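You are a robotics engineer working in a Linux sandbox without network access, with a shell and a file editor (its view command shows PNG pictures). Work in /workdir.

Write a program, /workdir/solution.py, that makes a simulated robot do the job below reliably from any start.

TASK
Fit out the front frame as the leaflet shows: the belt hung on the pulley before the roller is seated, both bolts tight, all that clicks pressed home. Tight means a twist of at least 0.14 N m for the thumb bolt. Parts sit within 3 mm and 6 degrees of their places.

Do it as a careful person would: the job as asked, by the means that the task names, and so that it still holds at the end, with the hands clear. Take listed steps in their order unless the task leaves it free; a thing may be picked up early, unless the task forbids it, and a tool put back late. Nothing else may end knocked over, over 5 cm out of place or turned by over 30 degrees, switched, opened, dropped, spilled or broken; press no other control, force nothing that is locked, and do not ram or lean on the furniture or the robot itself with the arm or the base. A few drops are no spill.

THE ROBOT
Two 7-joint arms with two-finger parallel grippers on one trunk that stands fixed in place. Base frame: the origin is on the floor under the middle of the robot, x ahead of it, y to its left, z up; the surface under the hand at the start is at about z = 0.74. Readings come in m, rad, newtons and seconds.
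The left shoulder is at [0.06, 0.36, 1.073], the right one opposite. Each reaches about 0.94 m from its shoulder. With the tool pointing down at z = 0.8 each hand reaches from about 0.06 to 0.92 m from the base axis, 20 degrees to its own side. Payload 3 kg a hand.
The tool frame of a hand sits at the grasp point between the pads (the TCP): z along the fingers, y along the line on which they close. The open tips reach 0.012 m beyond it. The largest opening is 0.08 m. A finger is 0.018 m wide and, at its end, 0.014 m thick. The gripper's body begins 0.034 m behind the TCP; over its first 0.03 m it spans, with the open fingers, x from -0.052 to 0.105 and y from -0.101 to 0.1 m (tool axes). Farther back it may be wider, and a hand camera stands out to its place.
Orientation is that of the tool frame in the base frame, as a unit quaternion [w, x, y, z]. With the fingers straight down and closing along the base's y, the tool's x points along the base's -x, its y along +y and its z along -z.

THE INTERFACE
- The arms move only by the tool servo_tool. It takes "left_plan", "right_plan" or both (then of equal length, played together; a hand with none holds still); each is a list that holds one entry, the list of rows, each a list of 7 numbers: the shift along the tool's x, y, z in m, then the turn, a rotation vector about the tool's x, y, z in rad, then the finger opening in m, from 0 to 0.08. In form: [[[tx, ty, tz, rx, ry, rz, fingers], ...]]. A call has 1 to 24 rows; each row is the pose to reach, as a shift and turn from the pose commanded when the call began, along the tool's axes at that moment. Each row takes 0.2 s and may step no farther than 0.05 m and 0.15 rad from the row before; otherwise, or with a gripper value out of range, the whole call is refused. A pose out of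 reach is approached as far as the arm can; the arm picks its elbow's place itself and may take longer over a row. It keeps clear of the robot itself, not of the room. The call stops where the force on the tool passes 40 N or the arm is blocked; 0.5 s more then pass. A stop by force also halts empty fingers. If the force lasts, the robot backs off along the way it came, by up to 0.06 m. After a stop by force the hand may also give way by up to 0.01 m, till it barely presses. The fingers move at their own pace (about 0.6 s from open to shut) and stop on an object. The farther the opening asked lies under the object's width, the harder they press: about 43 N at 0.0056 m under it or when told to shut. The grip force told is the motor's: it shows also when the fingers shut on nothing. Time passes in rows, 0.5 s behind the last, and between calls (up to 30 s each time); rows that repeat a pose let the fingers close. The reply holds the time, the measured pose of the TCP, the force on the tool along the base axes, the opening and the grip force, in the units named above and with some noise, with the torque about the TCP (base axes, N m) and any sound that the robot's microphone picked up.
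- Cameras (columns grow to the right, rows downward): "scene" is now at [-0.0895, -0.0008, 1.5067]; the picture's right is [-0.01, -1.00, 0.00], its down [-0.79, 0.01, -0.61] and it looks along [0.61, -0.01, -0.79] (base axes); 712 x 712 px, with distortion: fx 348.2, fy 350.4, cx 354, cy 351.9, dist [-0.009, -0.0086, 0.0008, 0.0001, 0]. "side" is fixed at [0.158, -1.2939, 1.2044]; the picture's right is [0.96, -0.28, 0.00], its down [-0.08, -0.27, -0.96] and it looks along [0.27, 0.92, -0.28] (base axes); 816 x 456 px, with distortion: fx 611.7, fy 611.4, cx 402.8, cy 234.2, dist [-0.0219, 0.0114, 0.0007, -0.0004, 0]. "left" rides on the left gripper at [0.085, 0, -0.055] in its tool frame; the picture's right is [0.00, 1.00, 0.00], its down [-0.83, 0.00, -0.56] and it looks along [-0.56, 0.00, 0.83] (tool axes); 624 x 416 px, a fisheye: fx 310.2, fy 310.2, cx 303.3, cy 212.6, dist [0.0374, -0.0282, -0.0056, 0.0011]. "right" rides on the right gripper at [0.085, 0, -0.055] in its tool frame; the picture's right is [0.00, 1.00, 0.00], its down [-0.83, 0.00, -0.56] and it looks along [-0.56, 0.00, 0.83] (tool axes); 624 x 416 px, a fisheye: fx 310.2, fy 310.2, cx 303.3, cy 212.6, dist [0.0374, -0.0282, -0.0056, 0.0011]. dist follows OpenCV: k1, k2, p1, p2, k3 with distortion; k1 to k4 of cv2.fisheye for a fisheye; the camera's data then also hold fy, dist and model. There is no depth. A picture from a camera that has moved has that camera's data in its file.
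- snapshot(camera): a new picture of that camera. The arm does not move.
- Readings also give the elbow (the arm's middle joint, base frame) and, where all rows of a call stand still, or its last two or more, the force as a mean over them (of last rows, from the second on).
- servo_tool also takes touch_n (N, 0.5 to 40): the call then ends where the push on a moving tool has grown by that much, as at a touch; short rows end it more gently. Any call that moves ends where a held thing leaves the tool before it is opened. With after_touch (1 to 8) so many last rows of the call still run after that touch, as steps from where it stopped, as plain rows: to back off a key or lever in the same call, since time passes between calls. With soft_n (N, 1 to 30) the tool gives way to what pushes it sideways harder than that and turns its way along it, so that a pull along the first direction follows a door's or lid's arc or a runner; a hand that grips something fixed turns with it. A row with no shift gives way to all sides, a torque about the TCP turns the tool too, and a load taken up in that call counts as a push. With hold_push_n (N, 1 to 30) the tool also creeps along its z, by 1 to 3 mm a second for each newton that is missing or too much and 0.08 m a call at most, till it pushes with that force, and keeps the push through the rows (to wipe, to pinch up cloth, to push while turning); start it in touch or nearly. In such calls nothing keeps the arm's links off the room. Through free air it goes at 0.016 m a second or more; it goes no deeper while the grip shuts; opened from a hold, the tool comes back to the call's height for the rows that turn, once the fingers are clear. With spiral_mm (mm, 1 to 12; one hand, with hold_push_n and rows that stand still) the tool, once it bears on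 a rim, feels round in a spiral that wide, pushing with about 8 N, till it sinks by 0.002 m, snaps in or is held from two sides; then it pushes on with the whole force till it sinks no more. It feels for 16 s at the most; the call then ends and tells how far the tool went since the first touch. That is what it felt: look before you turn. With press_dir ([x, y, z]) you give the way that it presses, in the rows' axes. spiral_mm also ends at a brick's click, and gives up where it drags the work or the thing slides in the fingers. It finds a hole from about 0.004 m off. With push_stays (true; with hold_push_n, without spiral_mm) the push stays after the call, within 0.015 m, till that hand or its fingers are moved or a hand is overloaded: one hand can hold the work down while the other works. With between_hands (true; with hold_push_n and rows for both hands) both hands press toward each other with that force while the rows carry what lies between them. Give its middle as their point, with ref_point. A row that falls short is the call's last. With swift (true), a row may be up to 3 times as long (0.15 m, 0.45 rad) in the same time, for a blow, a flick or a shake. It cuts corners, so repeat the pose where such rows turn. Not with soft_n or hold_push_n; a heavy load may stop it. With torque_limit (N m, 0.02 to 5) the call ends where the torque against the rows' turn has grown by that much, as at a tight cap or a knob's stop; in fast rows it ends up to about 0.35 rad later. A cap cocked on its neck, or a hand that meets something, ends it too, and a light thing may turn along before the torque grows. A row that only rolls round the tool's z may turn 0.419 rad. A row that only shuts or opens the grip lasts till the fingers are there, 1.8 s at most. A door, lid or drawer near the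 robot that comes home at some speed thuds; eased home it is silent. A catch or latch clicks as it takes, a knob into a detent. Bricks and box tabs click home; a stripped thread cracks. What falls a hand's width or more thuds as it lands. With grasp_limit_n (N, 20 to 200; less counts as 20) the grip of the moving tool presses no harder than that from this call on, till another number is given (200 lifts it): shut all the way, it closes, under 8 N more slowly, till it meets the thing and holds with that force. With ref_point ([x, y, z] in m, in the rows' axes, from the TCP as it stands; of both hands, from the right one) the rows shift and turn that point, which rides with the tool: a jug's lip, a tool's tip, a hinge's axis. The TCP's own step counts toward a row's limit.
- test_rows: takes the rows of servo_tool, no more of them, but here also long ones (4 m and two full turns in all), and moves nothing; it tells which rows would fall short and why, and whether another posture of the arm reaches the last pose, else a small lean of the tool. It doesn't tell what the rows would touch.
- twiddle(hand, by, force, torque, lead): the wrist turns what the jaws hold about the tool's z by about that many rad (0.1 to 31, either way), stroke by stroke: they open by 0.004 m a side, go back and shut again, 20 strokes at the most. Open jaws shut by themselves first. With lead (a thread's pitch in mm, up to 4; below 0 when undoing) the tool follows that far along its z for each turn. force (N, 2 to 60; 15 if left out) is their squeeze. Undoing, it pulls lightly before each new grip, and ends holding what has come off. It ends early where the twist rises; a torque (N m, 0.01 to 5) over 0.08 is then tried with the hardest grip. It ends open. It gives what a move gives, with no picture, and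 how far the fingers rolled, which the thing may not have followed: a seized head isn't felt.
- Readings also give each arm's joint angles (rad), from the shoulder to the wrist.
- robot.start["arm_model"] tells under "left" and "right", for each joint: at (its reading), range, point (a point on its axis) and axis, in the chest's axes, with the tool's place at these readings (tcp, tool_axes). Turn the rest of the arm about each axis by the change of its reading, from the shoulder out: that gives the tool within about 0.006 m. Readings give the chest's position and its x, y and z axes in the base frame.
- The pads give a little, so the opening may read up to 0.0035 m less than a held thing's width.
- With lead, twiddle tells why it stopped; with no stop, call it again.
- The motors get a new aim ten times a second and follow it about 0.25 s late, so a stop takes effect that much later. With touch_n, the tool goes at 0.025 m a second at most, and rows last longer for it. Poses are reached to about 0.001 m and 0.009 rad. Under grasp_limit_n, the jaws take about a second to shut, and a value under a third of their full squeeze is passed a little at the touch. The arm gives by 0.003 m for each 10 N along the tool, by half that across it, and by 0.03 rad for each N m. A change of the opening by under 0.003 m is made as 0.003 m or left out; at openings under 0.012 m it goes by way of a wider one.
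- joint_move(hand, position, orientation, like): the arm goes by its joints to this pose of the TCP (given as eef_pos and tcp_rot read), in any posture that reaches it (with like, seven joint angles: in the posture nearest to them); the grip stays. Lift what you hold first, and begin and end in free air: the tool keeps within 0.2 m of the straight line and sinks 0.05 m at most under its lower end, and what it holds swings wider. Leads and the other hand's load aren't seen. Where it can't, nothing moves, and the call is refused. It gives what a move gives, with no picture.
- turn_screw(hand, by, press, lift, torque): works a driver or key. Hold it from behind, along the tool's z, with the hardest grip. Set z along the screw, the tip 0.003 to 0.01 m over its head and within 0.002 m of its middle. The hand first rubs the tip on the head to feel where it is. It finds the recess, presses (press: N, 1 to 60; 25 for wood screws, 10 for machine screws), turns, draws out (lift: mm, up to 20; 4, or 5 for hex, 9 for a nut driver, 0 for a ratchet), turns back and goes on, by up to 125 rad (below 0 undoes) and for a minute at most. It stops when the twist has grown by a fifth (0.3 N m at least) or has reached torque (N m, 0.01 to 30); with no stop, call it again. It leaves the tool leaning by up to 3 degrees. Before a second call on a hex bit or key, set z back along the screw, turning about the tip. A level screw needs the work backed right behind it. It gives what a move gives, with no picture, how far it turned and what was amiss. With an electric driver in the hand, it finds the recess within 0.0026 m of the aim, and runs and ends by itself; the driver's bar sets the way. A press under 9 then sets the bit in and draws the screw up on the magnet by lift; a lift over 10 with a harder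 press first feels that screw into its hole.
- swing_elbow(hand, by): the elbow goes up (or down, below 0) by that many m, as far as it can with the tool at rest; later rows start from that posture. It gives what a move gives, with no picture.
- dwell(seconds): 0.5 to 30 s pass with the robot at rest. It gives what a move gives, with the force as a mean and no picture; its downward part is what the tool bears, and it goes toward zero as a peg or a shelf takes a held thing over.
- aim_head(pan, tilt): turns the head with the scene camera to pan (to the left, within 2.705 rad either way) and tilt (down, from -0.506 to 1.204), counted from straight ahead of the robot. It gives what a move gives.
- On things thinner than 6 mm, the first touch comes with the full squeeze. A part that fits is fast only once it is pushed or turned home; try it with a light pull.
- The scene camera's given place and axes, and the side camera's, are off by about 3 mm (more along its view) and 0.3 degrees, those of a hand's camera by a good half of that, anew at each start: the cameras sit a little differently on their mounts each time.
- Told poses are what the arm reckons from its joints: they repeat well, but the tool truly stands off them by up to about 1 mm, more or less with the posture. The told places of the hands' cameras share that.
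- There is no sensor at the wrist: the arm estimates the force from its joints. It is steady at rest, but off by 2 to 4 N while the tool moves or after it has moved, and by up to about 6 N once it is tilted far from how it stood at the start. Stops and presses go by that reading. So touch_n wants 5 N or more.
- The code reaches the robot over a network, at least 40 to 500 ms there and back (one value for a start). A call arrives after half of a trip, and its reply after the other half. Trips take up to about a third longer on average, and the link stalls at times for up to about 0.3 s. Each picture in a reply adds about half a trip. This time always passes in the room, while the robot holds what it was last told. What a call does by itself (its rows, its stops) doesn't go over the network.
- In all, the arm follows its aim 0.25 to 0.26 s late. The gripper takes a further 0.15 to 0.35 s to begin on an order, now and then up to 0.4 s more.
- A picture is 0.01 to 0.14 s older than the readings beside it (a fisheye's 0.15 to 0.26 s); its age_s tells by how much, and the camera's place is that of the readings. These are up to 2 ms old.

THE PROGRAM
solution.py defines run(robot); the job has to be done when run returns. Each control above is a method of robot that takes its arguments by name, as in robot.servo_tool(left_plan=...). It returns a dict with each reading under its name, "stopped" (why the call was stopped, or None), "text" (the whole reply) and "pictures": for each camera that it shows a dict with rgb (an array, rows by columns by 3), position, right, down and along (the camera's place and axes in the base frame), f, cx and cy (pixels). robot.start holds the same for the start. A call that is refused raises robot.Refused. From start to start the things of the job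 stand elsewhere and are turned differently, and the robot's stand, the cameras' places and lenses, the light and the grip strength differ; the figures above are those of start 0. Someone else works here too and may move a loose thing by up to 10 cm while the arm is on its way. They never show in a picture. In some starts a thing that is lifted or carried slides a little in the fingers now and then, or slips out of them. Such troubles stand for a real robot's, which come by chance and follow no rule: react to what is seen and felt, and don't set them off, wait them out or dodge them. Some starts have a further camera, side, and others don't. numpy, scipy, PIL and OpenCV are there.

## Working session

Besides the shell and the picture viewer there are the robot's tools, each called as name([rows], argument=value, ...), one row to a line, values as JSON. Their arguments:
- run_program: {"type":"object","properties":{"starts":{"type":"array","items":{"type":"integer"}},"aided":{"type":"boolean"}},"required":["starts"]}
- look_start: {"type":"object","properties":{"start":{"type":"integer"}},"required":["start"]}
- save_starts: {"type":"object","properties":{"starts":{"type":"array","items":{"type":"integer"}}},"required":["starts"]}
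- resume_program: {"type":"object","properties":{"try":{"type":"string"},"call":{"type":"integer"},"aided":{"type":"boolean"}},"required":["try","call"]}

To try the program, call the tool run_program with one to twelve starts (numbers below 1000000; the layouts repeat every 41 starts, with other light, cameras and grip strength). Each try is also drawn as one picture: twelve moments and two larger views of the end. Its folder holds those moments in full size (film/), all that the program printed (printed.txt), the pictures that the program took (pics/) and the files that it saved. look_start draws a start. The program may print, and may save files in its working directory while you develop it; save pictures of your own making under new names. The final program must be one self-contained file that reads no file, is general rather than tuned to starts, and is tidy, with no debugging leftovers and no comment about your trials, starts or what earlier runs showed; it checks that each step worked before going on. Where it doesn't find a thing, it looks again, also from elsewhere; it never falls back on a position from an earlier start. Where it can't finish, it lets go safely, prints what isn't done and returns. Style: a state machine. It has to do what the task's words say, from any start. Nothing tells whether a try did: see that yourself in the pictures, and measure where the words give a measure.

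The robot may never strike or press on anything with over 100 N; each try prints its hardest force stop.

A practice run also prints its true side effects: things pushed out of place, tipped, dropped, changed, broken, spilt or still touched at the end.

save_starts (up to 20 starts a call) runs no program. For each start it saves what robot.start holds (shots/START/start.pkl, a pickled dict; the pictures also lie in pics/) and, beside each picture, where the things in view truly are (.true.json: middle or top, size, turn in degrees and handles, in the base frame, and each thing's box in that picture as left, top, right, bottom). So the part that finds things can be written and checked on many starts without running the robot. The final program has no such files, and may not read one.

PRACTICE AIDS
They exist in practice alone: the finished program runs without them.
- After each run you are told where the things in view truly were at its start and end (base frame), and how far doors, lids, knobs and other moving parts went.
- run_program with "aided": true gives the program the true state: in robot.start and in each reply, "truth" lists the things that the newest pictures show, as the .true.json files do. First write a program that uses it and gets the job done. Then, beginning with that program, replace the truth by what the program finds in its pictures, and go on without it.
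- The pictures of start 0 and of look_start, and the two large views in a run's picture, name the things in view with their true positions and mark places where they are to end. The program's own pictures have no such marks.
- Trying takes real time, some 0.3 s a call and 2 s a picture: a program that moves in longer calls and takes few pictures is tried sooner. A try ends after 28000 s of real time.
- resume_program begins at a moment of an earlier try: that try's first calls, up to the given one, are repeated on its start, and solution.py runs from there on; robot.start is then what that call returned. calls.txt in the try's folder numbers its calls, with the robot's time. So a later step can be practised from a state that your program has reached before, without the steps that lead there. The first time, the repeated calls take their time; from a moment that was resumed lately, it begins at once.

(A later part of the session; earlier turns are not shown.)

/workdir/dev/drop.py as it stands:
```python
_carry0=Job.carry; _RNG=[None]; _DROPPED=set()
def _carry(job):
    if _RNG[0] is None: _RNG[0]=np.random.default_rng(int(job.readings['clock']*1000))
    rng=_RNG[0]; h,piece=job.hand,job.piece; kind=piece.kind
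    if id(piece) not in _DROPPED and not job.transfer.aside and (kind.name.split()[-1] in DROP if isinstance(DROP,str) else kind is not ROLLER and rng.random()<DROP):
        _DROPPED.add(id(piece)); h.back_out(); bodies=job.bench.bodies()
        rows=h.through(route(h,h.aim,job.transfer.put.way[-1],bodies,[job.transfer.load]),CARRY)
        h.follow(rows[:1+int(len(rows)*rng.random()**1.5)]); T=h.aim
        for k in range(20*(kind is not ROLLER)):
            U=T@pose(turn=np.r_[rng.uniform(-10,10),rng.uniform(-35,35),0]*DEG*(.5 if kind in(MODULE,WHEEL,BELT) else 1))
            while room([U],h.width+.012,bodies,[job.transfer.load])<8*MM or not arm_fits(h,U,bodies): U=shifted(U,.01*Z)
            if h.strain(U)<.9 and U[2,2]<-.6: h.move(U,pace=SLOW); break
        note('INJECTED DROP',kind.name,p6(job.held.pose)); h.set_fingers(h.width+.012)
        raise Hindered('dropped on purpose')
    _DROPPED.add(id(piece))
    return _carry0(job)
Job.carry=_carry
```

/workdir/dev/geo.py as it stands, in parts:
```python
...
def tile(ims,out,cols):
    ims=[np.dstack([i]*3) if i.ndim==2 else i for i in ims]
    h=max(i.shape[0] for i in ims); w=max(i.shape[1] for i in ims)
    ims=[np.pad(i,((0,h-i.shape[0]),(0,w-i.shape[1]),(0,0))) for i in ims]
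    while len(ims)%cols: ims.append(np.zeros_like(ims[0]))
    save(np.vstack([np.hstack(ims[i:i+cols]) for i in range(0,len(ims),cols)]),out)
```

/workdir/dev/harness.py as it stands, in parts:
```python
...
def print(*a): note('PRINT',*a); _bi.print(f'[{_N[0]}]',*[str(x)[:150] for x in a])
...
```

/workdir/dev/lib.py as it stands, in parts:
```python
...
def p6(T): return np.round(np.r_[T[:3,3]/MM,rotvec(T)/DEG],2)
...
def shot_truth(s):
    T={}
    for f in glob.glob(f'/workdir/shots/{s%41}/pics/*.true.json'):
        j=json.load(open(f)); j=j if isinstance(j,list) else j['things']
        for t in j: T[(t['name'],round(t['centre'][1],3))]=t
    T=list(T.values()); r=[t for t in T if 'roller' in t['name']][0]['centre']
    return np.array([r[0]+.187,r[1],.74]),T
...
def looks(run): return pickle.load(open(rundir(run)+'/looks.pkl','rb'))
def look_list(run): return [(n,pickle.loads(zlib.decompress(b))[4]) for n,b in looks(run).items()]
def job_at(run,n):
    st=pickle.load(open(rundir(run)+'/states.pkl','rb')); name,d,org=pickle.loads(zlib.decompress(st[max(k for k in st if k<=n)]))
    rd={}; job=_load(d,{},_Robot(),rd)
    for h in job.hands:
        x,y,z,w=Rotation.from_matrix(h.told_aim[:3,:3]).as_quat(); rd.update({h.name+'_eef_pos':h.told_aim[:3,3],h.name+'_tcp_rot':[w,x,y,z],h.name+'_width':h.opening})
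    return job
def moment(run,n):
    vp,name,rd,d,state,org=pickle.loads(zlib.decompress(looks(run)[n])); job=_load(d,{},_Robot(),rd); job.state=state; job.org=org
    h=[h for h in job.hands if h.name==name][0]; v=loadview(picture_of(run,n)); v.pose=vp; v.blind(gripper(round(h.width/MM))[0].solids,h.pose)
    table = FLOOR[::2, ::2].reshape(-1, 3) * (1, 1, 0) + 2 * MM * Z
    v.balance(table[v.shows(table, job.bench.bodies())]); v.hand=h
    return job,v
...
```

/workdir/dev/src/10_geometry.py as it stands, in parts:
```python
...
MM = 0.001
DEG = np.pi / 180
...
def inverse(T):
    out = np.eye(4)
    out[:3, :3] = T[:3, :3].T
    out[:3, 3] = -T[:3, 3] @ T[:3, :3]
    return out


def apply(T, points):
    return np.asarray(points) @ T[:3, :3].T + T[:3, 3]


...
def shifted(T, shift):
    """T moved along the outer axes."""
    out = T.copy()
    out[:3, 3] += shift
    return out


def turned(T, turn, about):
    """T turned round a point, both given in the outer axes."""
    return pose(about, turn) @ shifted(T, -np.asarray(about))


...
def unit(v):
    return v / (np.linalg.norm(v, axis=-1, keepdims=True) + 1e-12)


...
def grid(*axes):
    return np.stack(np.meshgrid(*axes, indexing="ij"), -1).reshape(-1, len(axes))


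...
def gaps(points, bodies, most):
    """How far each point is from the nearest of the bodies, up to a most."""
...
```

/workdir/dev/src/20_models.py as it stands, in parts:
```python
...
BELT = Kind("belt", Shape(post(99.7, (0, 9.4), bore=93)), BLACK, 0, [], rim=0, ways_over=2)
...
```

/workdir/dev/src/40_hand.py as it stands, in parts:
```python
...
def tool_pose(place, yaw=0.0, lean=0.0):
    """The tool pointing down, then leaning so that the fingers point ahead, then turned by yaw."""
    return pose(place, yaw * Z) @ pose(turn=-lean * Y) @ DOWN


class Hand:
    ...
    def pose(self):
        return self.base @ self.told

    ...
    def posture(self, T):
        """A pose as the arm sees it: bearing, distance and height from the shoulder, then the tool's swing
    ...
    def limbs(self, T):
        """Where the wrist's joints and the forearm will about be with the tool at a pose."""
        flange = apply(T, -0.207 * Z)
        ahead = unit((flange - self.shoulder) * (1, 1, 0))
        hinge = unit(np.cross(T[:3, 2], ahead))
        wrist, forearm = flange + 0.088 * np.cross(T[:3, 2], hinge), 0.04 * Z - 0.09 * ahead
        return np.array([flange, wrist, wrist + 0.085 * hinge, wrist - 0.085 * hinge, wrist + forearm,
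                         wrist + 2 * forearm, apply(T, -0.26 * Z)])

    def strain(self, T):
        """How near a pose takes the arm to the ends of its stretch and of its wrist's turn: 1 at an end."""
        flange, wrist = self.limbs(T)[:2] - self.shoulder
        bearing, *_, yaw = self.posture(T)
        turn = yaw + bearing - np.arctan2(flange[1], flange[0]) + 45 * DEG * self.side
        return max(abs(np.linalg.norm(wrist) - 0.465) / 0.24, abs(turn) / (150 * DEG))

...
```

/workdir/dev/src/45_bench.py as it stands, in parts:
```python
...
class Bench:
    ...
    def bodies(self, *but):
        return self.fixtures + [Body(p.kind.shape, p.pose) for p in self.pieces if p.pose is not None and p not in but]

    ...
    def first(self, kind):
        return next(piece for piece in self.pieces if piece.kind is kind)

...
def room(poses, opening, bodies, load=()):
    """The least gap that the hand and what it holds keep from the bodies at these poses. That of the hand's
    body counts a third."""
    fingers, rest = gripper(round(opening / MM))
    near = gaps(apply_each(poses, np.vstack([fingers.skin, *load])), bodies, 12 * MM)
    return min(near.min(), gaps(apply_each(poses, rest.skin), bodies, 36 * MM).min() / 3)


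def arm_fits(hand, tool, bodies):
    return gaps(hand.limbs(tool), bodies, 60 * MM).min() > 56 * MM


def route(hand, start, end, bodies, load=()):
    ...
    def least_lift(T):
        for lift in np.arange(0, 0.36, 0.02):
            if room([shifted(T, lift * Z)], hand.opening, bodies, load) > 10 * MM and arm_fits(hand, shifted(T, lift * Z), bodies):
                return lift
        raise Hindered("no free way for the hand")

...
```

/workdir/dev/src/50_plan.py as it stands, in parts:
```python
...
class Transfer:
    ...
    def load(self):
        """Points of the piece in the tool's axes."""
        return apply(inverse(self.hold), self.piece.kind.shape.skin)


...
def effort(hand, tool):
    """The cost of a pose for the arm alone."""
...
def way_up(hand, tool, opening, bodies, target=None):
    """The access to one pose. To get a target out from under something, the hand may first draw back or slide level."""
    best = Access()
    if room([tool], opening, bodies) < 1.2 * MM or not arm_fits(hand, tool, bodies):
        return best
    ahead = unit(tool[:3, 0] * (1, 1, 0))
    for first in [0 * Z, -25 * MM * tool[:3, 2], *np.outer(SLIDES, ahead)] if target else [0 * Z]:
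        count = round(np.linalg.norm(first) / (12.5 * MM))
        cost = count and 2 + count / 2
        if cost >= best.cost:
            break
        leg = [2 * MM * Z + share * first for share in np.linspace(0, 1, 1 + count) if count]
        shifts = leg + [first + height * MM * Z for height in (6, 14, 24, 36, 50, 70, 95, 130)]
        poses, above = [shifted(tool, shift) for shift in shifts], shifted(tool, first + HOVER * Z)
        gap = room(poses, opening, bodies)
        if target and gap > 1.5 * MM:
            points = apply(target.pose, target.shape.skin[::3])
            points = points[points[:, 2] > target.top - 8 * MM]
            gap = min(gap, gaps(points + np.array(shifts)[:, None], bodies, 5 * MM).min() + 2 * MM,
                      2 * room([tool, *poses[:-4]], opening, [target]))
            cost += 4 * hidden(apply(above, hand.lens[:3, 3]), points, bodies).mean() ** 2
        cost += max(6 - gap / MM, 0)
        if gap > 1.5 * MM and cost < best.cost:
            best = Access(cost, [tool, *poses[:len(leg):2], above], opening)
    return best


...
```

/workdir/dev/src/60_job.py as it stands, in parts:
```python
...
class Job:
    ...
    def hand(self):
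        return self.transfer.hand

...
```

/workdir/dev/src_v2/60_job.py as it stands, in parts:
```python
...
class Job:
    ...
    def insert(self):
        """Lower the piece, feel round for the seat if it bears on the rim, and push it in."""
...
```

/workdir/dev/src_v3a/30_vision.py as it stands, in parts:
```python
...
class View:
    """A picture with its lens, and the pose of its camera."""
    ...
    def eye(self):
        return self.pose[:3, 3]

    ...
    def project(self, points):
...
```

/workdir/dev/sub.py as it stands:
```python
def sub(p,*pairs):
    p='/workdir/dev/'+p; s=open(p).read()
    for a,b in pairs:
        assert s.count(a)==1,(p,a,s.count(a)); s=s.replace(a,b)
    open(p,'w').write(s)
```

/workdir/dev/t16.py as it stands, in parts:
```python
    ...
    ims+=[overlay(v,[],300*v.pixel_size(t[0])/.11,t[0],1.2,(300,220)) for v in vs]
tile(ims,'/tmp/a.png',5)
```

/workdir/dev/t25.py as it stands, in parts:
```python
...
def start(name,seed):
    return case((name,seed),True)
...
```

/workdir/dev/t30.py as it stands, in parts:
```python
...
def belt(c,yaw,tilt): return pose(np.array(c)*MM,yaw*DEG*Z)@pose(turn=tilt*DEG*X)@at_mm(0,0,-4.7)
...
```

```bash
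cd /workdir/dev; cat > a.py <<'E'
from lib import *
st=pickle.load(open('/workdir/shots/8/start.pkl','rb')); am=st['arm_model']['right']
print({k:np.round(v,3).tolist() for k,v in am.items()})
def fk(q):
    T=np.eye(4); P=[]
    for a,b,p,ax in zip(q,am['at'],am['point'],am['axis']):
        P.append(apply(T,np.array(p))); T=T@turned(np.eye(4),(a-b)*np.array(ax),np.array(p))
    return np.array(P+[apply(T,np.array(am['tcp']))])+st['chest position']
for n,s in look_list('021_start8'):
    if 405<n<460:
        rd=pickle.loads(zlib.decompress(looks('021_start8')[n]))[2]; print(n,s,np.array(rd['right_joint angles']),rd['right_elbow'])
        if n==425: print(fk(rd['right_joint angles'])); job,v=moment('021_start8',n); print(v.hand.limbs(v.hand.pose)+job.org, v.hand.strain(v.hand.pose))
E
OMP_NUM_THREADS=1 python a.py
```

```text
Traceback (most recent call last):
  File "/workdir/dev/a.py", line 3, in <module>
    print({k:np.round(v,3).tolist() for k,v in am.items()})
             ~~~~~~~~^^^^^
numpy._core._exceptions._UFuncOutputCastingError: Cannot cast ufunc 'multiply' output from dtype('float64') to dtype('bool') with casting rule 'same_kind'
```

View /workdir/start0/pics/000_side.png

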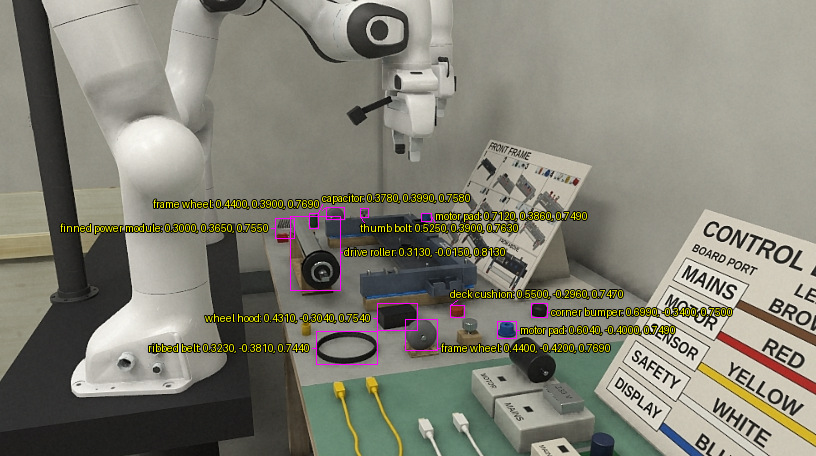

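```bash
cd /workdir/dev; sed -i '3d' a.py; OMP_NUM_THREADS=1 python a.py;  python -c "
import pickle; st=pickle.load(open('/workdir/shots/8/start.pkl','rb')); print(st['arm_model']['right'])"
```

```text
414 APPROACH [-0.5  -0.93  1.31  2.98  1.2   0.98 -1.88] [-0.114, -0.175, 1.2792]
422 INSPECT [-0.46 -0.92  1.36  2.91  1.2   0.98 -1.76] [-0.1179, -0.1801, 1.2789]
425 APPROACH [-1.44 -1.24  1.9   2.68  0.82  0.97 -1.53] [0.0971, -0.0439, 1.1489]
[[ 0.06 -0.36  1.07]
 [ 0.06 -0.36  1.07]
 [ 0.02 -0.06  1.17]
 [ 0.1  -0.04  1.15]
 [ 0.36 -0.28  0.98]
 [ 0.36 -0.28  0.98]
 [ 0.4  -0.38  0.9 ]
 [ 0.37 -0.45  0.83]]
[[ 0.44 -0.32  0.97]
 [ 0.36 -0.3   1.  ]
 [ 0.36 -0.37  1.05]
 [ 0.35 -0.24  0.95]
 [ 0.27 -0.31  1.04]
 [ 0.18 -0.32  1.08]
 [ 0.46 -0.29  1.01]] 0.645675043010911
431 SEARCH [-1.21 -1.03  1.62  2.55  0.79  0.93 -1.85] [0.0409, -0.076, 1.233]
434 EXAMINE [-1.5  -0.38  1.3   2.88  0.83  0.69 -3.08] [0.133, -0.259, 1.375]
439 EXAMINE [-2.18 -0.79  1.32  2.06  0.78  1.39 -1.13] [0.246, -0.2331, 1.3089]
442 EXAMINE [-2.18 -0.79  1.32  2.06  0.78  1.39 -1.13] [0.246, -0.2331, 1.3089]
447 APPROACH [-1.72 -1.13  1.86  2.56  0.68  1.2  -1.2 ] [0.1821, -0.079, 1.1869]
452 CARRY [-1.82 -0.21  1.85  2.84  1.42  1.01 -3.  ] [0.159, -0.294, 1.3769]
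459 INSPECT [-1.87  0.28  1.93  2.91  1.26  0.54 -2.73] [0.1161, -0.44, 1.3849]
{'at': [-0.0103, -0.28239, 0.08308, 2.28882, 0.02601, 1.13534, 0.05864], 'range': [[-2.86234, 2.86234], [-1.72788, 1.72788], [-2.86234, 2.86234], [0.10472, 3.03687], [-2.86234, 2.86234], [-0.57596, 3.12414], [-3.64774, 2.07694]], 'point': [[0.06, -0.36, 0.0], [0.06, -0.36, 0.0], [-0.028, -0.3591, 0.3035], [0.051, -0.3531, 0.3264], [0.4331, -0.3285, 0.2388], [0.4331, -0.3285, 0.2388], [0.5208, -0.3233, 0.1317]], 'axis': [[0.0, 0.0, 1.0], [0.0103, 0.9999, 0.0], [-0.2786, 0.0029, 0.9604], [-0.0694, 0.9973, -0.0231], [0.9047, 0.0532, -0.4228], [-0.0585, 0.9983, 0.0004], [-0.0011, 0.0003, -1.0]], 'slides': [False, False, False, False, False, False, False], 'tcp': [0.5207, -0.3233, 0.0317], 'tool_axes': [[-1.0, 0.0001, 0.0011], [0.0001, 1.0, 0.0003], [-0.0011, 0.0003, -1.0]]}
```

```bash
cd /workdir/dev; cat > t31.py <<'E'
from lib import *
st=pickle.load(open('/workdir/shots/8/start.pkl','rb'))
def fk(q,am):
    T=np.eye(4); P=[];A=[]
    for a,b,p,ax in zip(q,am['at'],am['point'],am['axis']):
        P.append(apply(T,np.array(p))); A.append(T[:3,:3]@ax); T=T@turned(np.eye(4),(a-b)*np.array(ax),np.array(p))
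    return np.array(P)-P[0],np.array(A)
rows=[]
for f in sorted(glob.glob('/workdir/runs/*/looks.pkl')):
    for n,b in pickle.load(open(f,'rb')).items():
        d=pickle.loads(zlib.decompress(b)); name,rd=d[1],d[2]
        P,A=fk(rd[name+'_joint angles'],st['arm_model'][name]); z=A[6]; fl=P[5]+np.cross(A[5],z)*-0.088
        fl=P[6]-0.107*z
        ahead=unit(fl*(1,1,0)); left=np.cross(Z,ahead); h=-unit(np.cross(z,ahead))
        az=np.arctan2(np.cross(h,A[5])@-z,h@A[5])/DEG
        rows.append((name=='left',np.arcsin(z@left)/DEG,np.arcsin(z@ahead)/DEG,np.linalg.norm(fl[:2]),az,(P[5]+.085*A[5]-fl)[2]/MM,(0.088*np.cross(z,-h)+.085*h)[2]/MM))
R=np.array(rows); print(len(R))
for lo,hi in ((-60,-30),(-30,-15),(-15,-5),(-5,5),(5,15),(15,30),(30,60)):
  for a,b in ((0,.36),(.36,.5),(.5,1)):
    r=R[(R[:,1]>lo)&(R[:,1]<=hi)&(R[:,3]>a)&(R[:,3]<=b)]
    if len(r): print(lo,hi,a,len(r),'az',np.percentile(r[:,4],[0,5,50,95,100]).round(),'dz',np.percentile(r[:,5]-r[:,6],[0,50,100]).round())
E
OMP_NUM_THREADS=1 python t31.py
```

```text
2095
-60 -30 0 2 az [52. 52. 52. 52. 52.] dz [75. 76. 76.]
-60 -30 0.36 9 az [-134. -133.  -25.   56.   57.] dz [-33.  82. 317.]
-60 -30 0.5 11 az [-139.  -69.   31.   39.   40.] dz [  1.  42. 271.]
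-30 -15 0 11 az [-175.  -85.   17.   49.   50.] dz [  3.  11. 266.]
-30 -15 0.36 63 az [-152. -147.   24.   36.   44.] dz [-36.  23. 300.]
-30 -15 0.5 176 az [-178. -160.    5.   33.   47.] dz [-18.  27. 294.]
-15 -5 0 6 az [-170. -165.    4.   41.   47.] dz [  1.  13. 246.]
-15 -5 0.36 28 az [-174. -172.    6.   56.  173.] dz [-20.   9. 260.]
-15 -5 0.5 187 az [-180. -169.  -11.   39.  179.] dz [-16.  14. 259.]
-5 5 0 108 az [-179. -175.   -1.  178.  179.] dz [ -6.   3. 219.]
-5 5 0.36 393 az [-180. -180.   -0.  178.  180.] dz [-16.   0. 236.]
-5 5 0.5 615 az [-180. -177.   -2.  171.  180.] dz [-16.   2. 232.]
5 15 0 23 az [-33. -31. -11. 162. 162.] dz [ -6.  -0. 195.]
5 15 0.36 102 az [-177. -154.  122.  173.  179.] dz [-15. 167. 199.]
5 15 0.5 157 az [-178. -174.   -1.  175.  179.] dz [-14.   0. 200.]
15 30 0 1 az [117. 117. 117. 117. 117.] dz [162. 162. 162.]
15 30 0.36 38 az [-144.  -47.  -20.  148.  151.] dz [-17.  19. 179.]
15 30 0.5 94 az [-180. -176.   -9.  164.  180.] dz [-11.  14. 167.]
30 60 0 31 az [-66. -65. -58.   9.  96.] dz [-10.   9. 131.]
30 60 0.36 15 az [-49. -47.  -7. 123. 130.] dz [ -2.  21. 152.]
30 60 0.5 25 az [-57. -49.  -7. 140. 154.] dz [  2.   8. 122.]
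```

```bash
cd /workdir/dev; python -c "
import pickle; st=pickle.load(open('/workdir/shots/8/start.pkl','rb')); print(st['arm_model']['left']['axis'])"; sed -i "s/; z=A\[6\];/; z=A[6]*(-1 if name=='left' else 1);/" t31.py; OMP_NUM_THREADS=1 python t31.py
```

```text
[[0.0, 0.0, -1.0], [0.2077, 0.9782, 0.0], [0.0804, -0.0171, -0.9966], [0.289, 0.9573, 0.0069], [-0.8463, 0.252, 0.4694], [0.285, 0.9585, -0.0009], [0.0021, 0.0003, 1.0]]
2095
-60 -30 0 3 az [52. 52. 52. 63. 64.] dz [75. 76. 99.]
-60 -30 0.36 10 az [-25.   7.  50.  61.  64.] dz [-33.  73.  82.]
-60 -30 0.5 17 az [ 1. 10. 34. 47. 48.] dz [ 1. 45. 70.]
-30 -15 0 11 az [ 4.  7. 17. 49. 50.] dz [ 3. 11. 48.]
-30 -15 0.36 60 az [-34.  16.  26.  39.  44.] dz [-36.  21.  62.]
-30 -15 0.5 138 az [-43. -18.  20.  37.  47.] dz [-25.  16.  37.]
-15 -5 0 7 az [ 2.  3. 18. 42. 47.] dz [ 1.  6. 20.]
-15 -5 0.36 65 az [-54. -46.   7.  46.  60.] dz [-32.   5.  36.]
-15 -5 0.5 183 az [-40. -32.   9.  33.  48.] dz [-33.   3.  26.]
-5 5 0 102 az [-47. -45.  -1.  28.  51.] dz [-6. -0. 15.]
-5 5 0.36 412 az [-50. -43.  -0.  27.  58.] dz [-16.   0.  10.]
-5 5 0.5 605 az [-48. -34.  -1.  20.  44.] dz [-16.   0.  31.]
5 15 0 17 az [-33. -33. -13.  -2.  15.] dz [-6. -1.  4.]
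5 15 0.36 38 az [-55. -27.  -6.   5.  40.] dz [-15.  -1.  50.]
5 15 0.5 195 az [-47. -35.  -9.  25.  40.] dz [-18.  -2.  41.]
15 30 0 1 az [8. 8. 8. 8. 8.] dz [-3. -3. -3.]
15 30 0.36 39 az [-55. -46. -27. -16.  -6.] dz [-17.  11.  45.]
15 30 0.5 130 az [-45. -42. -22.   5.  12.] dz [-11.   6.  33.]
30 60 0 35 az [-68. -65. -58.   9.  10.] dz [-10.  10.  35.]
30 60 0.36 9 az [-49. -48. -39.  -7.  -7.] dz [-2.  6. 21.]
30 60 0.5 18 az [-57. -51. -28.  -4.  -4.] dz [ 2.  8. 20.]
```

```bash
cd /workdir/dev; cat > a.py <<'E'
from sub import sub
sub('src/40_hand.py',
('''        """Where the wrist's joints and the forearm will about be with the tool at a pose."""
        flange = apply(T, -0.207 * Z)
        ahead = unit((flange - self.shoulder) * (1, 1, 0))
        hinge = unit(np.cross(T[:3, 2], ahead))
        wrist, forearm = flange + 0.088 * np.cross(T[:3, 2], hinge), 0.04 * Z - 0.09 * ahead
        return np.array([flange, wrist, wrist + 0.085 * hinge, wrist - 0.085 * hinge, wrist + forearm,
                         wrist + 2 * forearm, apply(T, -0.26 * Z)])
''','''        """Where the wrist's joints and the forearm may be with the tool at a pose, as the elbow swings either way."""
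        flange = apply(T, -0.207 * Z)
        ahead = unit((flange - self.shoulder) * (1, 1, 0))
        left = unit(np.cross(ahead, T[:3, 2]))
        back, forearm = np.cross(left, T[:3, 2]), 0.04 * Z - 0.09 * ahead
        cos, sin = np.array([[1, 0.7, 0.7], [0, 0.7, -0.7]])[..., None]
        wrists, hinges = flange + 0.088 * (cos * back + sin * left), cos * left - sin * back
        return np.vstack([flange, wrists, wrists + 0.08 * hinges, wrists + 0.06 * hinges + forearm, wrists + 2 * forearm,
                          apply(T, -0.26 * Z)])
'''))
E
python a.py; cat > a.py <<'E'
exec(open('t31.py').read().split('rows=[]')[0])
job,v=moment('021_start8',425); h=v.hand; P,A=fk(job.readings['right_joint angles'],st['arm_model']['right']); P=P+h.shoulder-.04*Z
B=job.bench.bodies(); f=unit(P[3]-P[5])
for nm,p in (('wrist',P[5]),('bulge',P[5]+.085*A[5]),('anti',P[5]-.085*A[5]),('bar',P[5]+.07*A[5]-.1*A[4]),('fore',P[5]-.2*A[4]),('fore2',P[5]-.3*A[4]),('fore3',P[5]-.384*A[4])): print(nm,(p/MM).round(),gaps(p[None],B,.2)/MM)
for dz in .04,.07: print((gaps(h.limbs(shifted(h.pose,-dz*Z)),B,.2)/MM).round())
print((h.limbs(shifted(h.pose,-.04*Z))/MM).round())
E
OMP_NUM_THREADS=1 python a.py; sed -n 427,428p ../runs/021_start8/calls.txt | cut -c1-300
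```

```text
wrist [-138. -262.  195.] [129.79]
bulge [-110. -209.  135.] [56.25]
anti [-165. -316.  255.] [200.]
bar [-168. -144.  188.] [80.89]
fore [-243. -114.  279.] [181.84]
fore2 [-295.  -40.  322.] [200.]
fore3 [-339.   22.  357.] [200.]
[141. 163. 103. 200.  87.  43. 171. 146.  86. 200. 200. 200. 200. 161.]
[118. 137.  76. 192.  68.  13. 144. 123.  66. 200. 200. 179. 200. 133.]
[[ -60. -304.  193.]
 [-142. -290.  221.]
 [-123. -246.  174.]
 [-113. -342.  251.]
 [-149. -228.  171.]
 [ -75. -212.  121.]
 [-169. -289.  235.]
 [-237. -253.  224.]
 [-177. -230.  174.]
 [-245. -312.  279.]
 [-321. -309.  301.]
 [-302. -265.  254.]
 [-292. -361.  331.]
 [ -42. -272.  230.]]
427 1028.5 s servo_tool
428 1031.6 s servo_tool
```

```bash
cd /workdir/dev; cat > a.py <<'E'
from sub import sub
sub('src/40_hand.py',("wrists + 0.08 * hinges","wrists + 0.085 * hinges"))
sub('src/45_bench.py',('''def arm_fits(hand, tool, bodies):
    return gaps(hand.limbs(tool), bodies, 60 * MM).min() > 56 * MM
''','''def arm_room(hand, tool, bodies):
    """The least gap that the wrist and the forearm keep from the bodies."""
    return gaps(hand.limbs(tool), bodies, 100 * MM).min() - 58 * MM
'''),("arm_fits(hand, shifted(T, lift * Z), bodies)","arm_room(hand, shifted(T, lift * Z), bodies) > 0"))
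sub('src/50_plan.py',('''    if room([tool], opening, bodies) < 1.2 * MM or not arm_fits(hand, tool, bodies):
        return best
''','''    if room([tool], opening, bodies) < 1.2 * MM or (spare := arm_room(hand, tool, bodies)) < 0:
        return best
'''),("        cost = count and 2 + count / 2\n","        cost = (count and 2 + count / 2) + max(3 - spare / (12 * MM), 0)\n"))
sub('src/60_job.py',("arm_fits(hand, tool, bodies)","arm_room(hand, tool, bodies) > 0"))
E
python a.py; grep -n arm_fits src/* *.py | grep -v "^a.py\|old_"; cat t10.py | head -30; python build.py GO_ON=1 ATTEMPTS=12 stop=bolt resume=021_start7:532,021_start8:422,021_start9:401,021_start14:236
```

```text
drop.py:11:            while room([U],h.width+.012,bodies,[job.transfer.load])<8*MM or not arm_fits(h,U,bodies): U=shifted(U,.01*Z)
exp8.py:20:                while room([U],FULL_OPENING,bodies,[job.transfer.load])<10*MM or not arm_fits(h,U,bodies): U=shifted(U,.01*Z)
from lib import *
import lib; lib.note=lambda *a:0
KINDS={k.name.split()[-1]:k for k,_ in STEPS}
def truth_bench(s):
    st=pickle.load(open(f'/workdir/shots/{s}/start.pkl','rb')); o,tr=shot_truth(s)
    hands=[Hand(None,sd,dict(st),pose(o)) for sd in SIDES]; bench=Bench()
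    for h in hands: h.told_aim=inverse(h.base)@h.rest
    sv=View(st['pictures']['scene']); sv.pose=inverse(pose(o))@sv.told
    bench.fixtures.append(Body(LEAFLET_STAND,nudge(LEAFLET,find_leaflet(sv),[sv],bench.bodies(),42*MM,12*DEG)))
    for t in tr:
        k=KINDS.get(t['name'].split()[-1])
        if k is None: print('?',t['name']); continue
        p=[p for p in bench.pieces if p.kind is k and p.pose is None][0]
        p.pose=pose((np.array(t['centre'])-o)*(1,1,0),(t['yaw']+90)*DEG*Z)
        if k.stands: p.pose=min(k.stands,key=lambda T:distance_between(T,p.pose))
    return hands,bench
if __name__=='__main__':
  for s in range(int(sys.argv[1]),40,2):
    hands,bench=truth_bench(s); line=f'{s:2d}'; t=time.time()
    for kind,seat in STEPS:
        ps=[p for p in bench.pieces if p.kind is kind and p.pose is not None and not p.fitted]
        if kind is BELT: ps[0].pose=None; continue
        if not ps: continue
        p=min(ps,key=lambda p:distance_between(p.pose,seat))
        tf=plan_transfer(hands,p,shifted(seat,kind.let_go*MM*Z),bench.bodies(p))
        line+=f' {kind.name.split()[-1][:3]}:'+(f'{tf.hand.name[0]}{tf.cost:.0f}'+(f'/{tilt_of(tf.hold@DOWN)/DEG:.0f}' if tilt_of(tf.hold@DOWN)>.01 else '')+'s'*(len(tf.pick.way)>2) if tf.hand else 'XXXX')
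        p.pose,p.fitted=seat,True
    print(line,f'{time.time()-t:.0f}s',flush=True)
2373 lines
```

resume_program(try="021_start14", call=236, aided=true)

```text
start 14: the program ran to its end; ended at 796 s after 70 calls; force stops 0; side effects: none; picture: runs/022_start14/film.png
truly, at the start (base frame, m): drive roller middle [0.313, -0.015, 0.813], turned -90.0 degrees; ribbed belt middle [0.322, -0.387, 0.744], turned -97.0 degrees; frame wheel middle [0.44, 0.39, 0.769], turned -90.0 degrees; motor pad middle [0.649, 0.399, 0.749], turned -121.0 degrees; frame wheel middle [0.44, -0.42, 0.769], turned -90.0 degrees; motor pad middle [0.586, -0.438, 0.749], turned -82.0 degrees; finned power module middle [0.319, 0.368, 0.755], turned -90.0 degrees; capacitor middle [0.377, 0.412, 0.758], turned -76.0 degrees; cord grommet middle [0.363, 0.258, 0.751], turned -17.0 degrees; wheel hood middle [0.47, 0.285, 0.754], turned -101.0 degrees; deck cushion middle [0.609, 0.273, 0.747], turned -123.0 degrees; corner bumper middle [0.537, 0.243, 0.75], turned -95.0 degrees; thumb bolt middle [0.525, 0.39, 0.763], turned -90.0 degrees; wheel hood middle [0.445, -0.314, 0.754], turned -83.0 degrees; deck cushion middle [0.6, -0.348, 0.747], turned -65.0 degrees; corner bumper middle [0.606, -0.28, 0.75], turned -122.0 degrees
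truly, at the end (base frame, m): drive roller middle [0.44, -0.015, 0.814], turned -90.0 degrees; ribbed belt middle [0.44, -0.178, 0.8], turned 0.0 degrees; frame wheel middle [0.54, 0.225, 0.785], turned -90.0 degrees; motor pad middle [0.548, -0.125, 0.783], turned -122.0 degrees; frame wheel middle [0.54, -0.256, 0.785], turned -90.0 degrees; motor pad middle [0.548, -0.056, 0.783], turned -82.0 degrees; finned power module middle [0.542, 0.116, 0.789], turned -90.0 degrees; capacitor middle [0.542, 0.015, 0.792], turned -166.0 degrees; cord grommet middle [0.6, -0.015, 0.809], turned -90.0 degrees; wheel hood middle [0.54, 0.226, 0.804], turned 89.0 degrees; deck cushion middle [0.609, 0.273, 0.747], turned -123.0 degrees; corner bumper middle [0.537, 0.243, 0.75], turned -95.0 degrees; thumb bolt middle [0.525, 0.39, 0.763], turned -90.0 degrees; wheel hood middle [0.54, -0.256, 0.804], turned -90.0 degrees; deck cushion middle [0.6, -0.348, 0.747], turned -65.0 degrees; corner bumper middle [0.606, -0.28, 0.75], turned -122.0 degrees
[306] stopped as set
calls 306 clock 795.8 wall 130 cpu 25
```

resume_program(try="021_start7", call=532, aided=true)

```text
start 7: the program ran to its end; ended at 1717 s after 65 calls; force stops 0; side effects: none; picture: runs/023_start7/film.png
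truly, at the start (base frame, m): drive roller middle [0.313, -0.015, 0.813], turned -90.0 degrees; ribbed belt middle [0.324, -0.406, 0.744], turned -90.0 degrees; frame wheel middle [0.44, 0.39, 0.769], turned -90.0 degrees; motor pad middle [0.598, 0.353, 0.749], turned -112.0 degrees; frame wheel middle [0.44, -0.42, 0.769], turned -90.0 degrees; motor pad middle [0.64, -0.356, 0.749], turned -78.0 degrees; finned power module middle [0.313, 0.348, 0.755], turned -81.0 degrees; capacitor middle [0.377, 0.415, 0.758], turned -86.0 degrees; cord grommet middle [0.334, 0.198, 0.751], turned -11.0 degrees; wheel hood middle [0.455, 0.266, 0.754], turned -94.0 degrees; deck cushion middle [0.593, 0.255, 0.747], turned -69.0 degrees; corner bumper middle [0.679, 0.279, 0.75], turned -66.0 degrees; thumb bolt middle [0.525, 0.39, 0.763], turned -90.0 degrees; wheel hood middle [0.449, -0.359, 0.754], turned -100.0 degrees; deck cushion middle [0.533, -0.325, 0.747], turned -111.0 degrees; corner bumper middle [0.467, -0.293, 0.75], turned -119.0 degrees
truly, at the end (base frame, m): drive roller middle [0.44, -0.015, 0.814], turned -90.0 degrees; ribbed belt middle [0.44, -0.178, 0.8], turned 1.0 degrees; frame wheel middle [0.539, 0.226, 0.785], turned -90.0 degrees; motor pad middle [0.548, -0.124, 0.783], turned -92.0 degrees; frame wheel middle [0.541, -0.256, 0.785], turned -90.0 degrees; motor pad middle [0.548, -0.055, 0.783], turned -63.0 degrees; finned power module middle [0.542, 0.117, 0.789], turned -90.0 degrees; capacitor middle [0.542, 0.015, 0.792], turned -176.0 degrees; cord grommet middle [0.599, -0.015, 0.809], turned 90.0 degrees; wheel hood middle [0.54, 0.226, 0.804], turned 90.0 degrees; deck cushion middle [0.593, 0.255, 0.747], turned -69.0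 degrees; corner bumper middle [0.679, 0.279, 0.75], turned -66.0 degrees; thumb bolt middle [0.525, 0.39, 0.763], turned -90.0 degrees; wheel hood middle [0.54, -0.256, 0.804], turned -90.0 degrees; deck cushion middle [0.533, -0.325, 0.747], turned -111.0 degrees; corner bumper middle [0.467, -0.293, 0.75], turned -119.0 degrees
[597] stopped as set
calls 597 clock 1716.9 wall 127 cpu 26
```

resume_program(try="021_start8", call=422, aided=true)

```text
start 8: the program ran to its end; ended at 1182 s after 60 calls; force stops 1, the hardest at 40 N; side effects: none; picture: runs/024_start8/film.png
truly, at the start (base frame, m): drive roller middle [0.313, -0.015, 0.813], turned -90.0 degrees; ribbed belt middle [0.323, -0.424, 0.744], turned -92.0 degrees; frame wheel middle [0.44, 0.39, 0.769], turned -90.0 degrees; motor pad middle [0.647, 0.393, 0.749], turned -83.0 degrees; frame wheel middle [0.44, -0.42, 0.769], turned -90.0 degrees; motor pad middle [0.573, -0.438, 0.749], turned -105.0 degrees; finned power module middle [0.299, 0.363, 0.755], turned -77.0 degrees; capacitor middle [0.373, 0.36, 0.758], turned -99.0 degrees; cord grommet middle [0.345, 0.211, 0.751], turned -17.0 degrees; wheel hood middle [0.471, 0.274, 0.754], turned -100.0 degrees; deck cushion middle [0.55, 0.278, 0.747], turned -87.0 degrees; corner bumper middle [0.656, 0.305, 0.75], turned -101.0 degrees; thumb bolt middle [0.525, 0.39, 0.763], turned -90.0 degrees; wheel hood middle [0.433, -0.34, 0.754], turned -107.0 degrees; deck cushion middle [0.592, -0.293, 0.747], turned -118.0 degrees; corner bumper middle [0.643, -0.348, 0.75], turned -110.0 degrees
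truly, at the end (base frame, m): drive roller middle [0.44, -0.015, 0.814], turned -90.0 degrees; ribbed belt middle [0.323, -0.424, 0.744], turned -92.0 degrees; frame wheel middle [0.54, 0.226, 0.785], turned -90.0 degrees; motor pad middle [0.548, -0.125, 0.783], turned 124.0 degrees; frame wheel middle [0.541, -0.256, 0.785], turned -90.0 degrees; motor pad middle [0.548, -0.055, 0.783], turned -93.0 degrees; finned power module middle [0.542, 0.116, 0.789], turned -90.0 degrees; capacitor middle [0.542, 0.015, 0.792], turned -159.0 degrees; cord grommet middle [0.6, -0.014, 0.809], turned -90.0 degrees; wheel hood middle [0.54, 0.226, 0.804], turned 90.0 degrees; deck cushion middle [0.55, 0.278, 0.747], turned -87.0 degrees; corner bumper middle [0.656, 0.305, 0.75], turned -101.0 degrees; thumb bolt middle [0.525, 0.39, 0.763], turned -90.0 degrees; wheel hood middle [0.54, -0.256, 0.804], turned -90.0 degrees; deck cushion middle [0.592, -0.293, 0.747], turned -118.0 degrees; corner bumper middle [0.643, -0.348, 0.75], turned -110.0 degrees
[422] belt: no way to take it
[436] belt: no way to take it
[451] belt: no way to take it
[466] SKIPPED belt
[482] stopped as set
calls 482 clock 1181.1 wall 114 cpu 21
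```

```bash
cd /workdir/dev; sed -i 's/not arm_fits(h,U,bodies)/arm_room(h,U,bodies)<0/' drop.py; cat > belt.sh <<'E'
#!/bin/bash
# belt.sh RUN... : the belt's story
for r in "$@"; do for d in /workdir/runs/$r*; do echo "## $(basename $d)"; awk '/^== CHOOSE belt/{on=1} /^== CHOOSE thumb/{on=0} on' $d/log.txt | awk '/TRUE ribbed/{tb=$0} /TRUE drive/{tr=$0} /^== (THREAD|REHANG)/{print $2; m=1; next} /^== /{if(m)print last; m=0} m&&/touch_n/{last=$0} /examined|PRINT/{print; if(/examined/){print tb; print tr}} /belt off/{print}' | sed -E 's/servo_tool //; s/, /,/g; s/ +/ /g; s/TRUE (drive|ribbed) //; s/rows=[0-9]+ touch_n=[0-9]+ t=[0-9]+//; s/\[0\.[0-9]+,0\.[0-9]+\]//; s/examined belt \[[^]]*\] centre/ex/; s/\.0+\b//g; s/hardest.*N//; s/yaw -90 //' | cut -c1-110 | tr '\n' ';' | sed 's/THREAD\|REHANG/\n&/g'; echo; done; done
E
chmod +x belt.sh; ./belt.sh 022 023 024
```

```text
## 022_start14
 belt off [ 9.2 -209.4 -54.3] 89.99;
THREAD; #249 right  p=[-128.8,-173.1,80.1] F=[-5,0,-1] w=2.2 g=30 ; ex [-188. -158. 62.] tilt 88.08 1.64 0.74; belt [-187,-157,62] yaw 7 tilt 91 ; roller [-187,0,73] tilt 0 ; belt off [-0.7 4.9 3. ] 6.66;
REHANG; #274 right  p=[-133.2,-162.6,67.4] F=[1,-1,1] w=8.5 g=30 ; ex [-187. -163. 59.] tilt 89.80 1.66 0.73; belt [-187,-163,59] yaw 1 tilt 90 ; roller [-187,0,73] tilt 0 ; belt off [-0.3 -0.6 0.3] 0.77;PRINT stopped as set;
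## 023_start7
 belt off [ 11.2 -229.1 -54.5] 90;
THREAD; #543 right  p=[-128.6,-169.7,80] F=[-3,0,0] w=2.1 g=45 ; ex [-192. -158. 61.] tilt 85.45 1.63 0.80; belt [-192,-157,62] yaw -7 tilt 95 ; roller [-187,1,73] tilt 0 ; belt off [-5.1 4.1 2.4] 8.82;
REHANG; #566 left  p=[-239.2,-162.8,70.9] F=[-2,0,2] w=8.4 g=45 ; ex [-187. -163. 59.] tilt 89.75 1.61 0.68; belt [-187,-162,59] yaw 1 tilt 90 ; roller [-187,1,73] tilt 0 ; belt off [ 0.2 -1. 0.4] 1.54;PRINT stopped as set;
## 024_start8
 belt off [ 10.5 -244.9 -54.2] 89.99;PRINT belt: no way to take it; ex [-177. -409. 4.] tilt 0.05 1.84 1; belt [-177,-409,4] yaw -92 tilt 0 ; roller [-187,-1,73] tilt 1 ; belt off [ 10.5 -245.2 -54.5] 89.95;PRINT belt: no way to take it; ex [-177. -408. 4.] tilt 0.04 1.84 1; belt [-177,-409,4] yaw -92 tilt 0 ; roller [-187,-1,73] tilt 1 ; belt off [ 10.4 -245.1 -54.5] 89.96;PRINT belt: no way to take it; ex [-177. -409. 4.] tilt 0.06 1.84 1; belt [-177,-409,4] yaw -92 tilt 0 ; roller [-187,-1,73] tilt 1 ;PRINT SKIPPED belt;PRINT stopped as set;
```

```bash
cd /workdir/dev; cat > a.py <<'E'
from lib import *
job=job_at('024_start8',422); B=job.bench.first(BELT); bodies=job.bench.bodies(B); h=job.hands[1]
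hold = tool_pose((48.2 * MM, 0, 14.5 * MM), 90 * DEG, -45 * DEG) @ pose(-3 * MM * Z)
for t in BELT.turns:
    T=B.pose@t@hold
    print(p6(T)[:3].round(),T[:3,2].round(1),'strain %.2f %.2f yaw %.0f effort %.1f room %.1f arm %.0f'%(h.strain(T),h.strain(shifted(T,.113*Z)),h.posture(T)[-1]/DEG,effort(h,T),room([T],.02,bodies)/MM,arm_room(h,T,bodies)/MM), gaps(h.limbs(T),bodies,.1).argmin())
E
OMP_NUM_THREADS=1 python a.py; python - <<'E'
import sys; sys.path.insert(0,'/workdir/dev')
from lib import *
P=np.array([[ (np.array(t['centre'])-o)[:2]/MM for t in tr if 'belt' in t['name']][0] for o,tr in map(shot_truth,range(40))]); print(P.min(0),P.max(0))
E
```

```text
[-128. -406.   17.] [-0.  -0.7 -0.7] strain 0.76 0.94 yaw 101 effort 1.6 room 1.9 arm -56 5
[-131. -394.   17.] [ 0.2 -0.7 -0.7] strain 0.86 1.08 yaw 114 effort inf room 1.9 arm -67 5
[-136. -382.   17.] [ 0.4 -0.6 -0.7] strain 0.95 1.22 yaw 127 effort inf room 1.9 arm -39 5
[-144. -373.   17.] [ 0.5 -0.5 -0.7] strain 1.01 1.34 yaw 140 effort inf room 1.9 arm 3 5
[-154. -365.   17.] [ 0.6 -0.4 -0.7] strain 1.02 1.41 yaw 154 effort inf room 1.9 arm 37 5
[-166. -361.   17.] [ 0.7 -0.2 -0.7] strain 0.97 1.40 yaw 168 effort inf room 1.9 arm 42 0
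[-179. -360.   17.] [ 0.7  0.  -0.7] strain 0.96 1.41 yaw 183 effort inf room 1.9 arm 42 0
[-191. -362.   17.] [ 0.7  0.2 -0.7] strain 1.18 1.49 yaw 199 effort inf room 1.9 arm 42 0
[-202. -368.   17.] [ 0.6  0.4 -0.7] strain 1.37 1.55 yaw 215 effort inf room 1.9 arm 42 0
[-212. -376.   17.] [ 0.5  0.5 -0.7] strain 1.14 1.49 yaw -127 effort inf room 1.9 arm 42 0
[-219. -386.   17.] [ 0.4  0.6 -0.7] strain 1.08 1.34 yaw -109 effort inf room 1.9 arm 42 0
[-224. -398.   17.] [ 0.2  0.7 -0.7] strain 0.97 1.16 yaw -91 effort inf room 1.9 arm 42 0
[-225. -410.   17.] [-0.   0.7 -0.7] strain 0.84 0.99 yaw -73 effort 2.6 room 0.4 arm 42 0
[-223. -423.   17.] [-0.2  0.7 -0.7] strain 0.72 0.83 yaw -55 effort 0.9 room -1.0 arm 42 0
[-217. -434.   17.] [-0.4  0.6 -0.7] strain 0.60 0.69 yaw -38 effort 0.5 room -1.0 arm 42 0
[-209. -444.   17.] [-0.5  0.5 -0.7] strain 0.50 0.58 yaw -22 effort 0.4 room -1.0 arm 42 0
[-199. -451.   17.] [-0.6  0.4 -0.7] strain 0.43 0.49 yaw -6 effort 0.3 room -1.0 arm 40 0
[-187. -455.   17.] [-0.7  0.2 -0.7] strain 0.38 0.45 yaw 9 effort 0.2 room -1.2 arm 42 0
[-174. -456.   17.] [-0.7  0.  -0.7] strain 0.36 0.43 yaw 23 effort 0.2 room -1.0 arm 42 0
[-162. -454.   17.] [-0.7 -0.2 -0.7] strain 0.37 0.45 yaw 37 effort 0.1 room -1.2 arm 4 5
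[-151. -449.   17.] [-0.6 -0.4 -0.7] strain 0.41 0.50 yaw 50 effort 0.0 room 1.9 arm -19 5
[-141. -441.   17.] [-0.5 -0.5 -0.7] strain 0.47 0.57 yaw 63 effort 0.0 room 0.7 arm -33 5
[-134. -431.   17.] [-0.4 -0.6 -0.7] strain 0.55 0.68 yaw 76 effort 0.1 room 1.9 arm -48 5
[-129. -419.   17.] [-0.2 -0.7 -0.7] strain 0.65 0.80 yaw 88 effort 0.2 room 1.9 arm -41 5
[-195. -413.] [-152. -357.]
```

```bash
cd /workdir/dev; cat > a.py <<'E'
from lib import *
ims=[]; xs=np.arange(130,-290,-1.); ys=np.arange(-440,-600,-1.)
P=grid(xs,ys,6)*MM
for s in range(40):
    st=pickle.load(open(f'/workdir/shots/{s}/start.pkl','rb')); o,tr=shot_truth(s)
    if 'side' not in st['pictures']: continue
    v=View(st['pictures']['side']); v.pose=inverse(pose(o))@v.told
    u=v.project(P).reshape(len(xs),len(ys),2).astype(np.float32)
    im=cv2.remap(np.asarray(st['pictures']['side']['rgb']),u[...,0],u[...,1],cv2.INTER_LINEAR)
    im[:,40]=(255,0,0); im[::2,60]=(0,0,255); cv2.putText(im,str(s),(2,14),0,.5,(255,0,0)); ims.append(im)
print(len(ims)); tile(ims[:20],'/tmp/a.png',10)
E
OMP_NUM_THREADS=1 python a.py
```

```text
40
```

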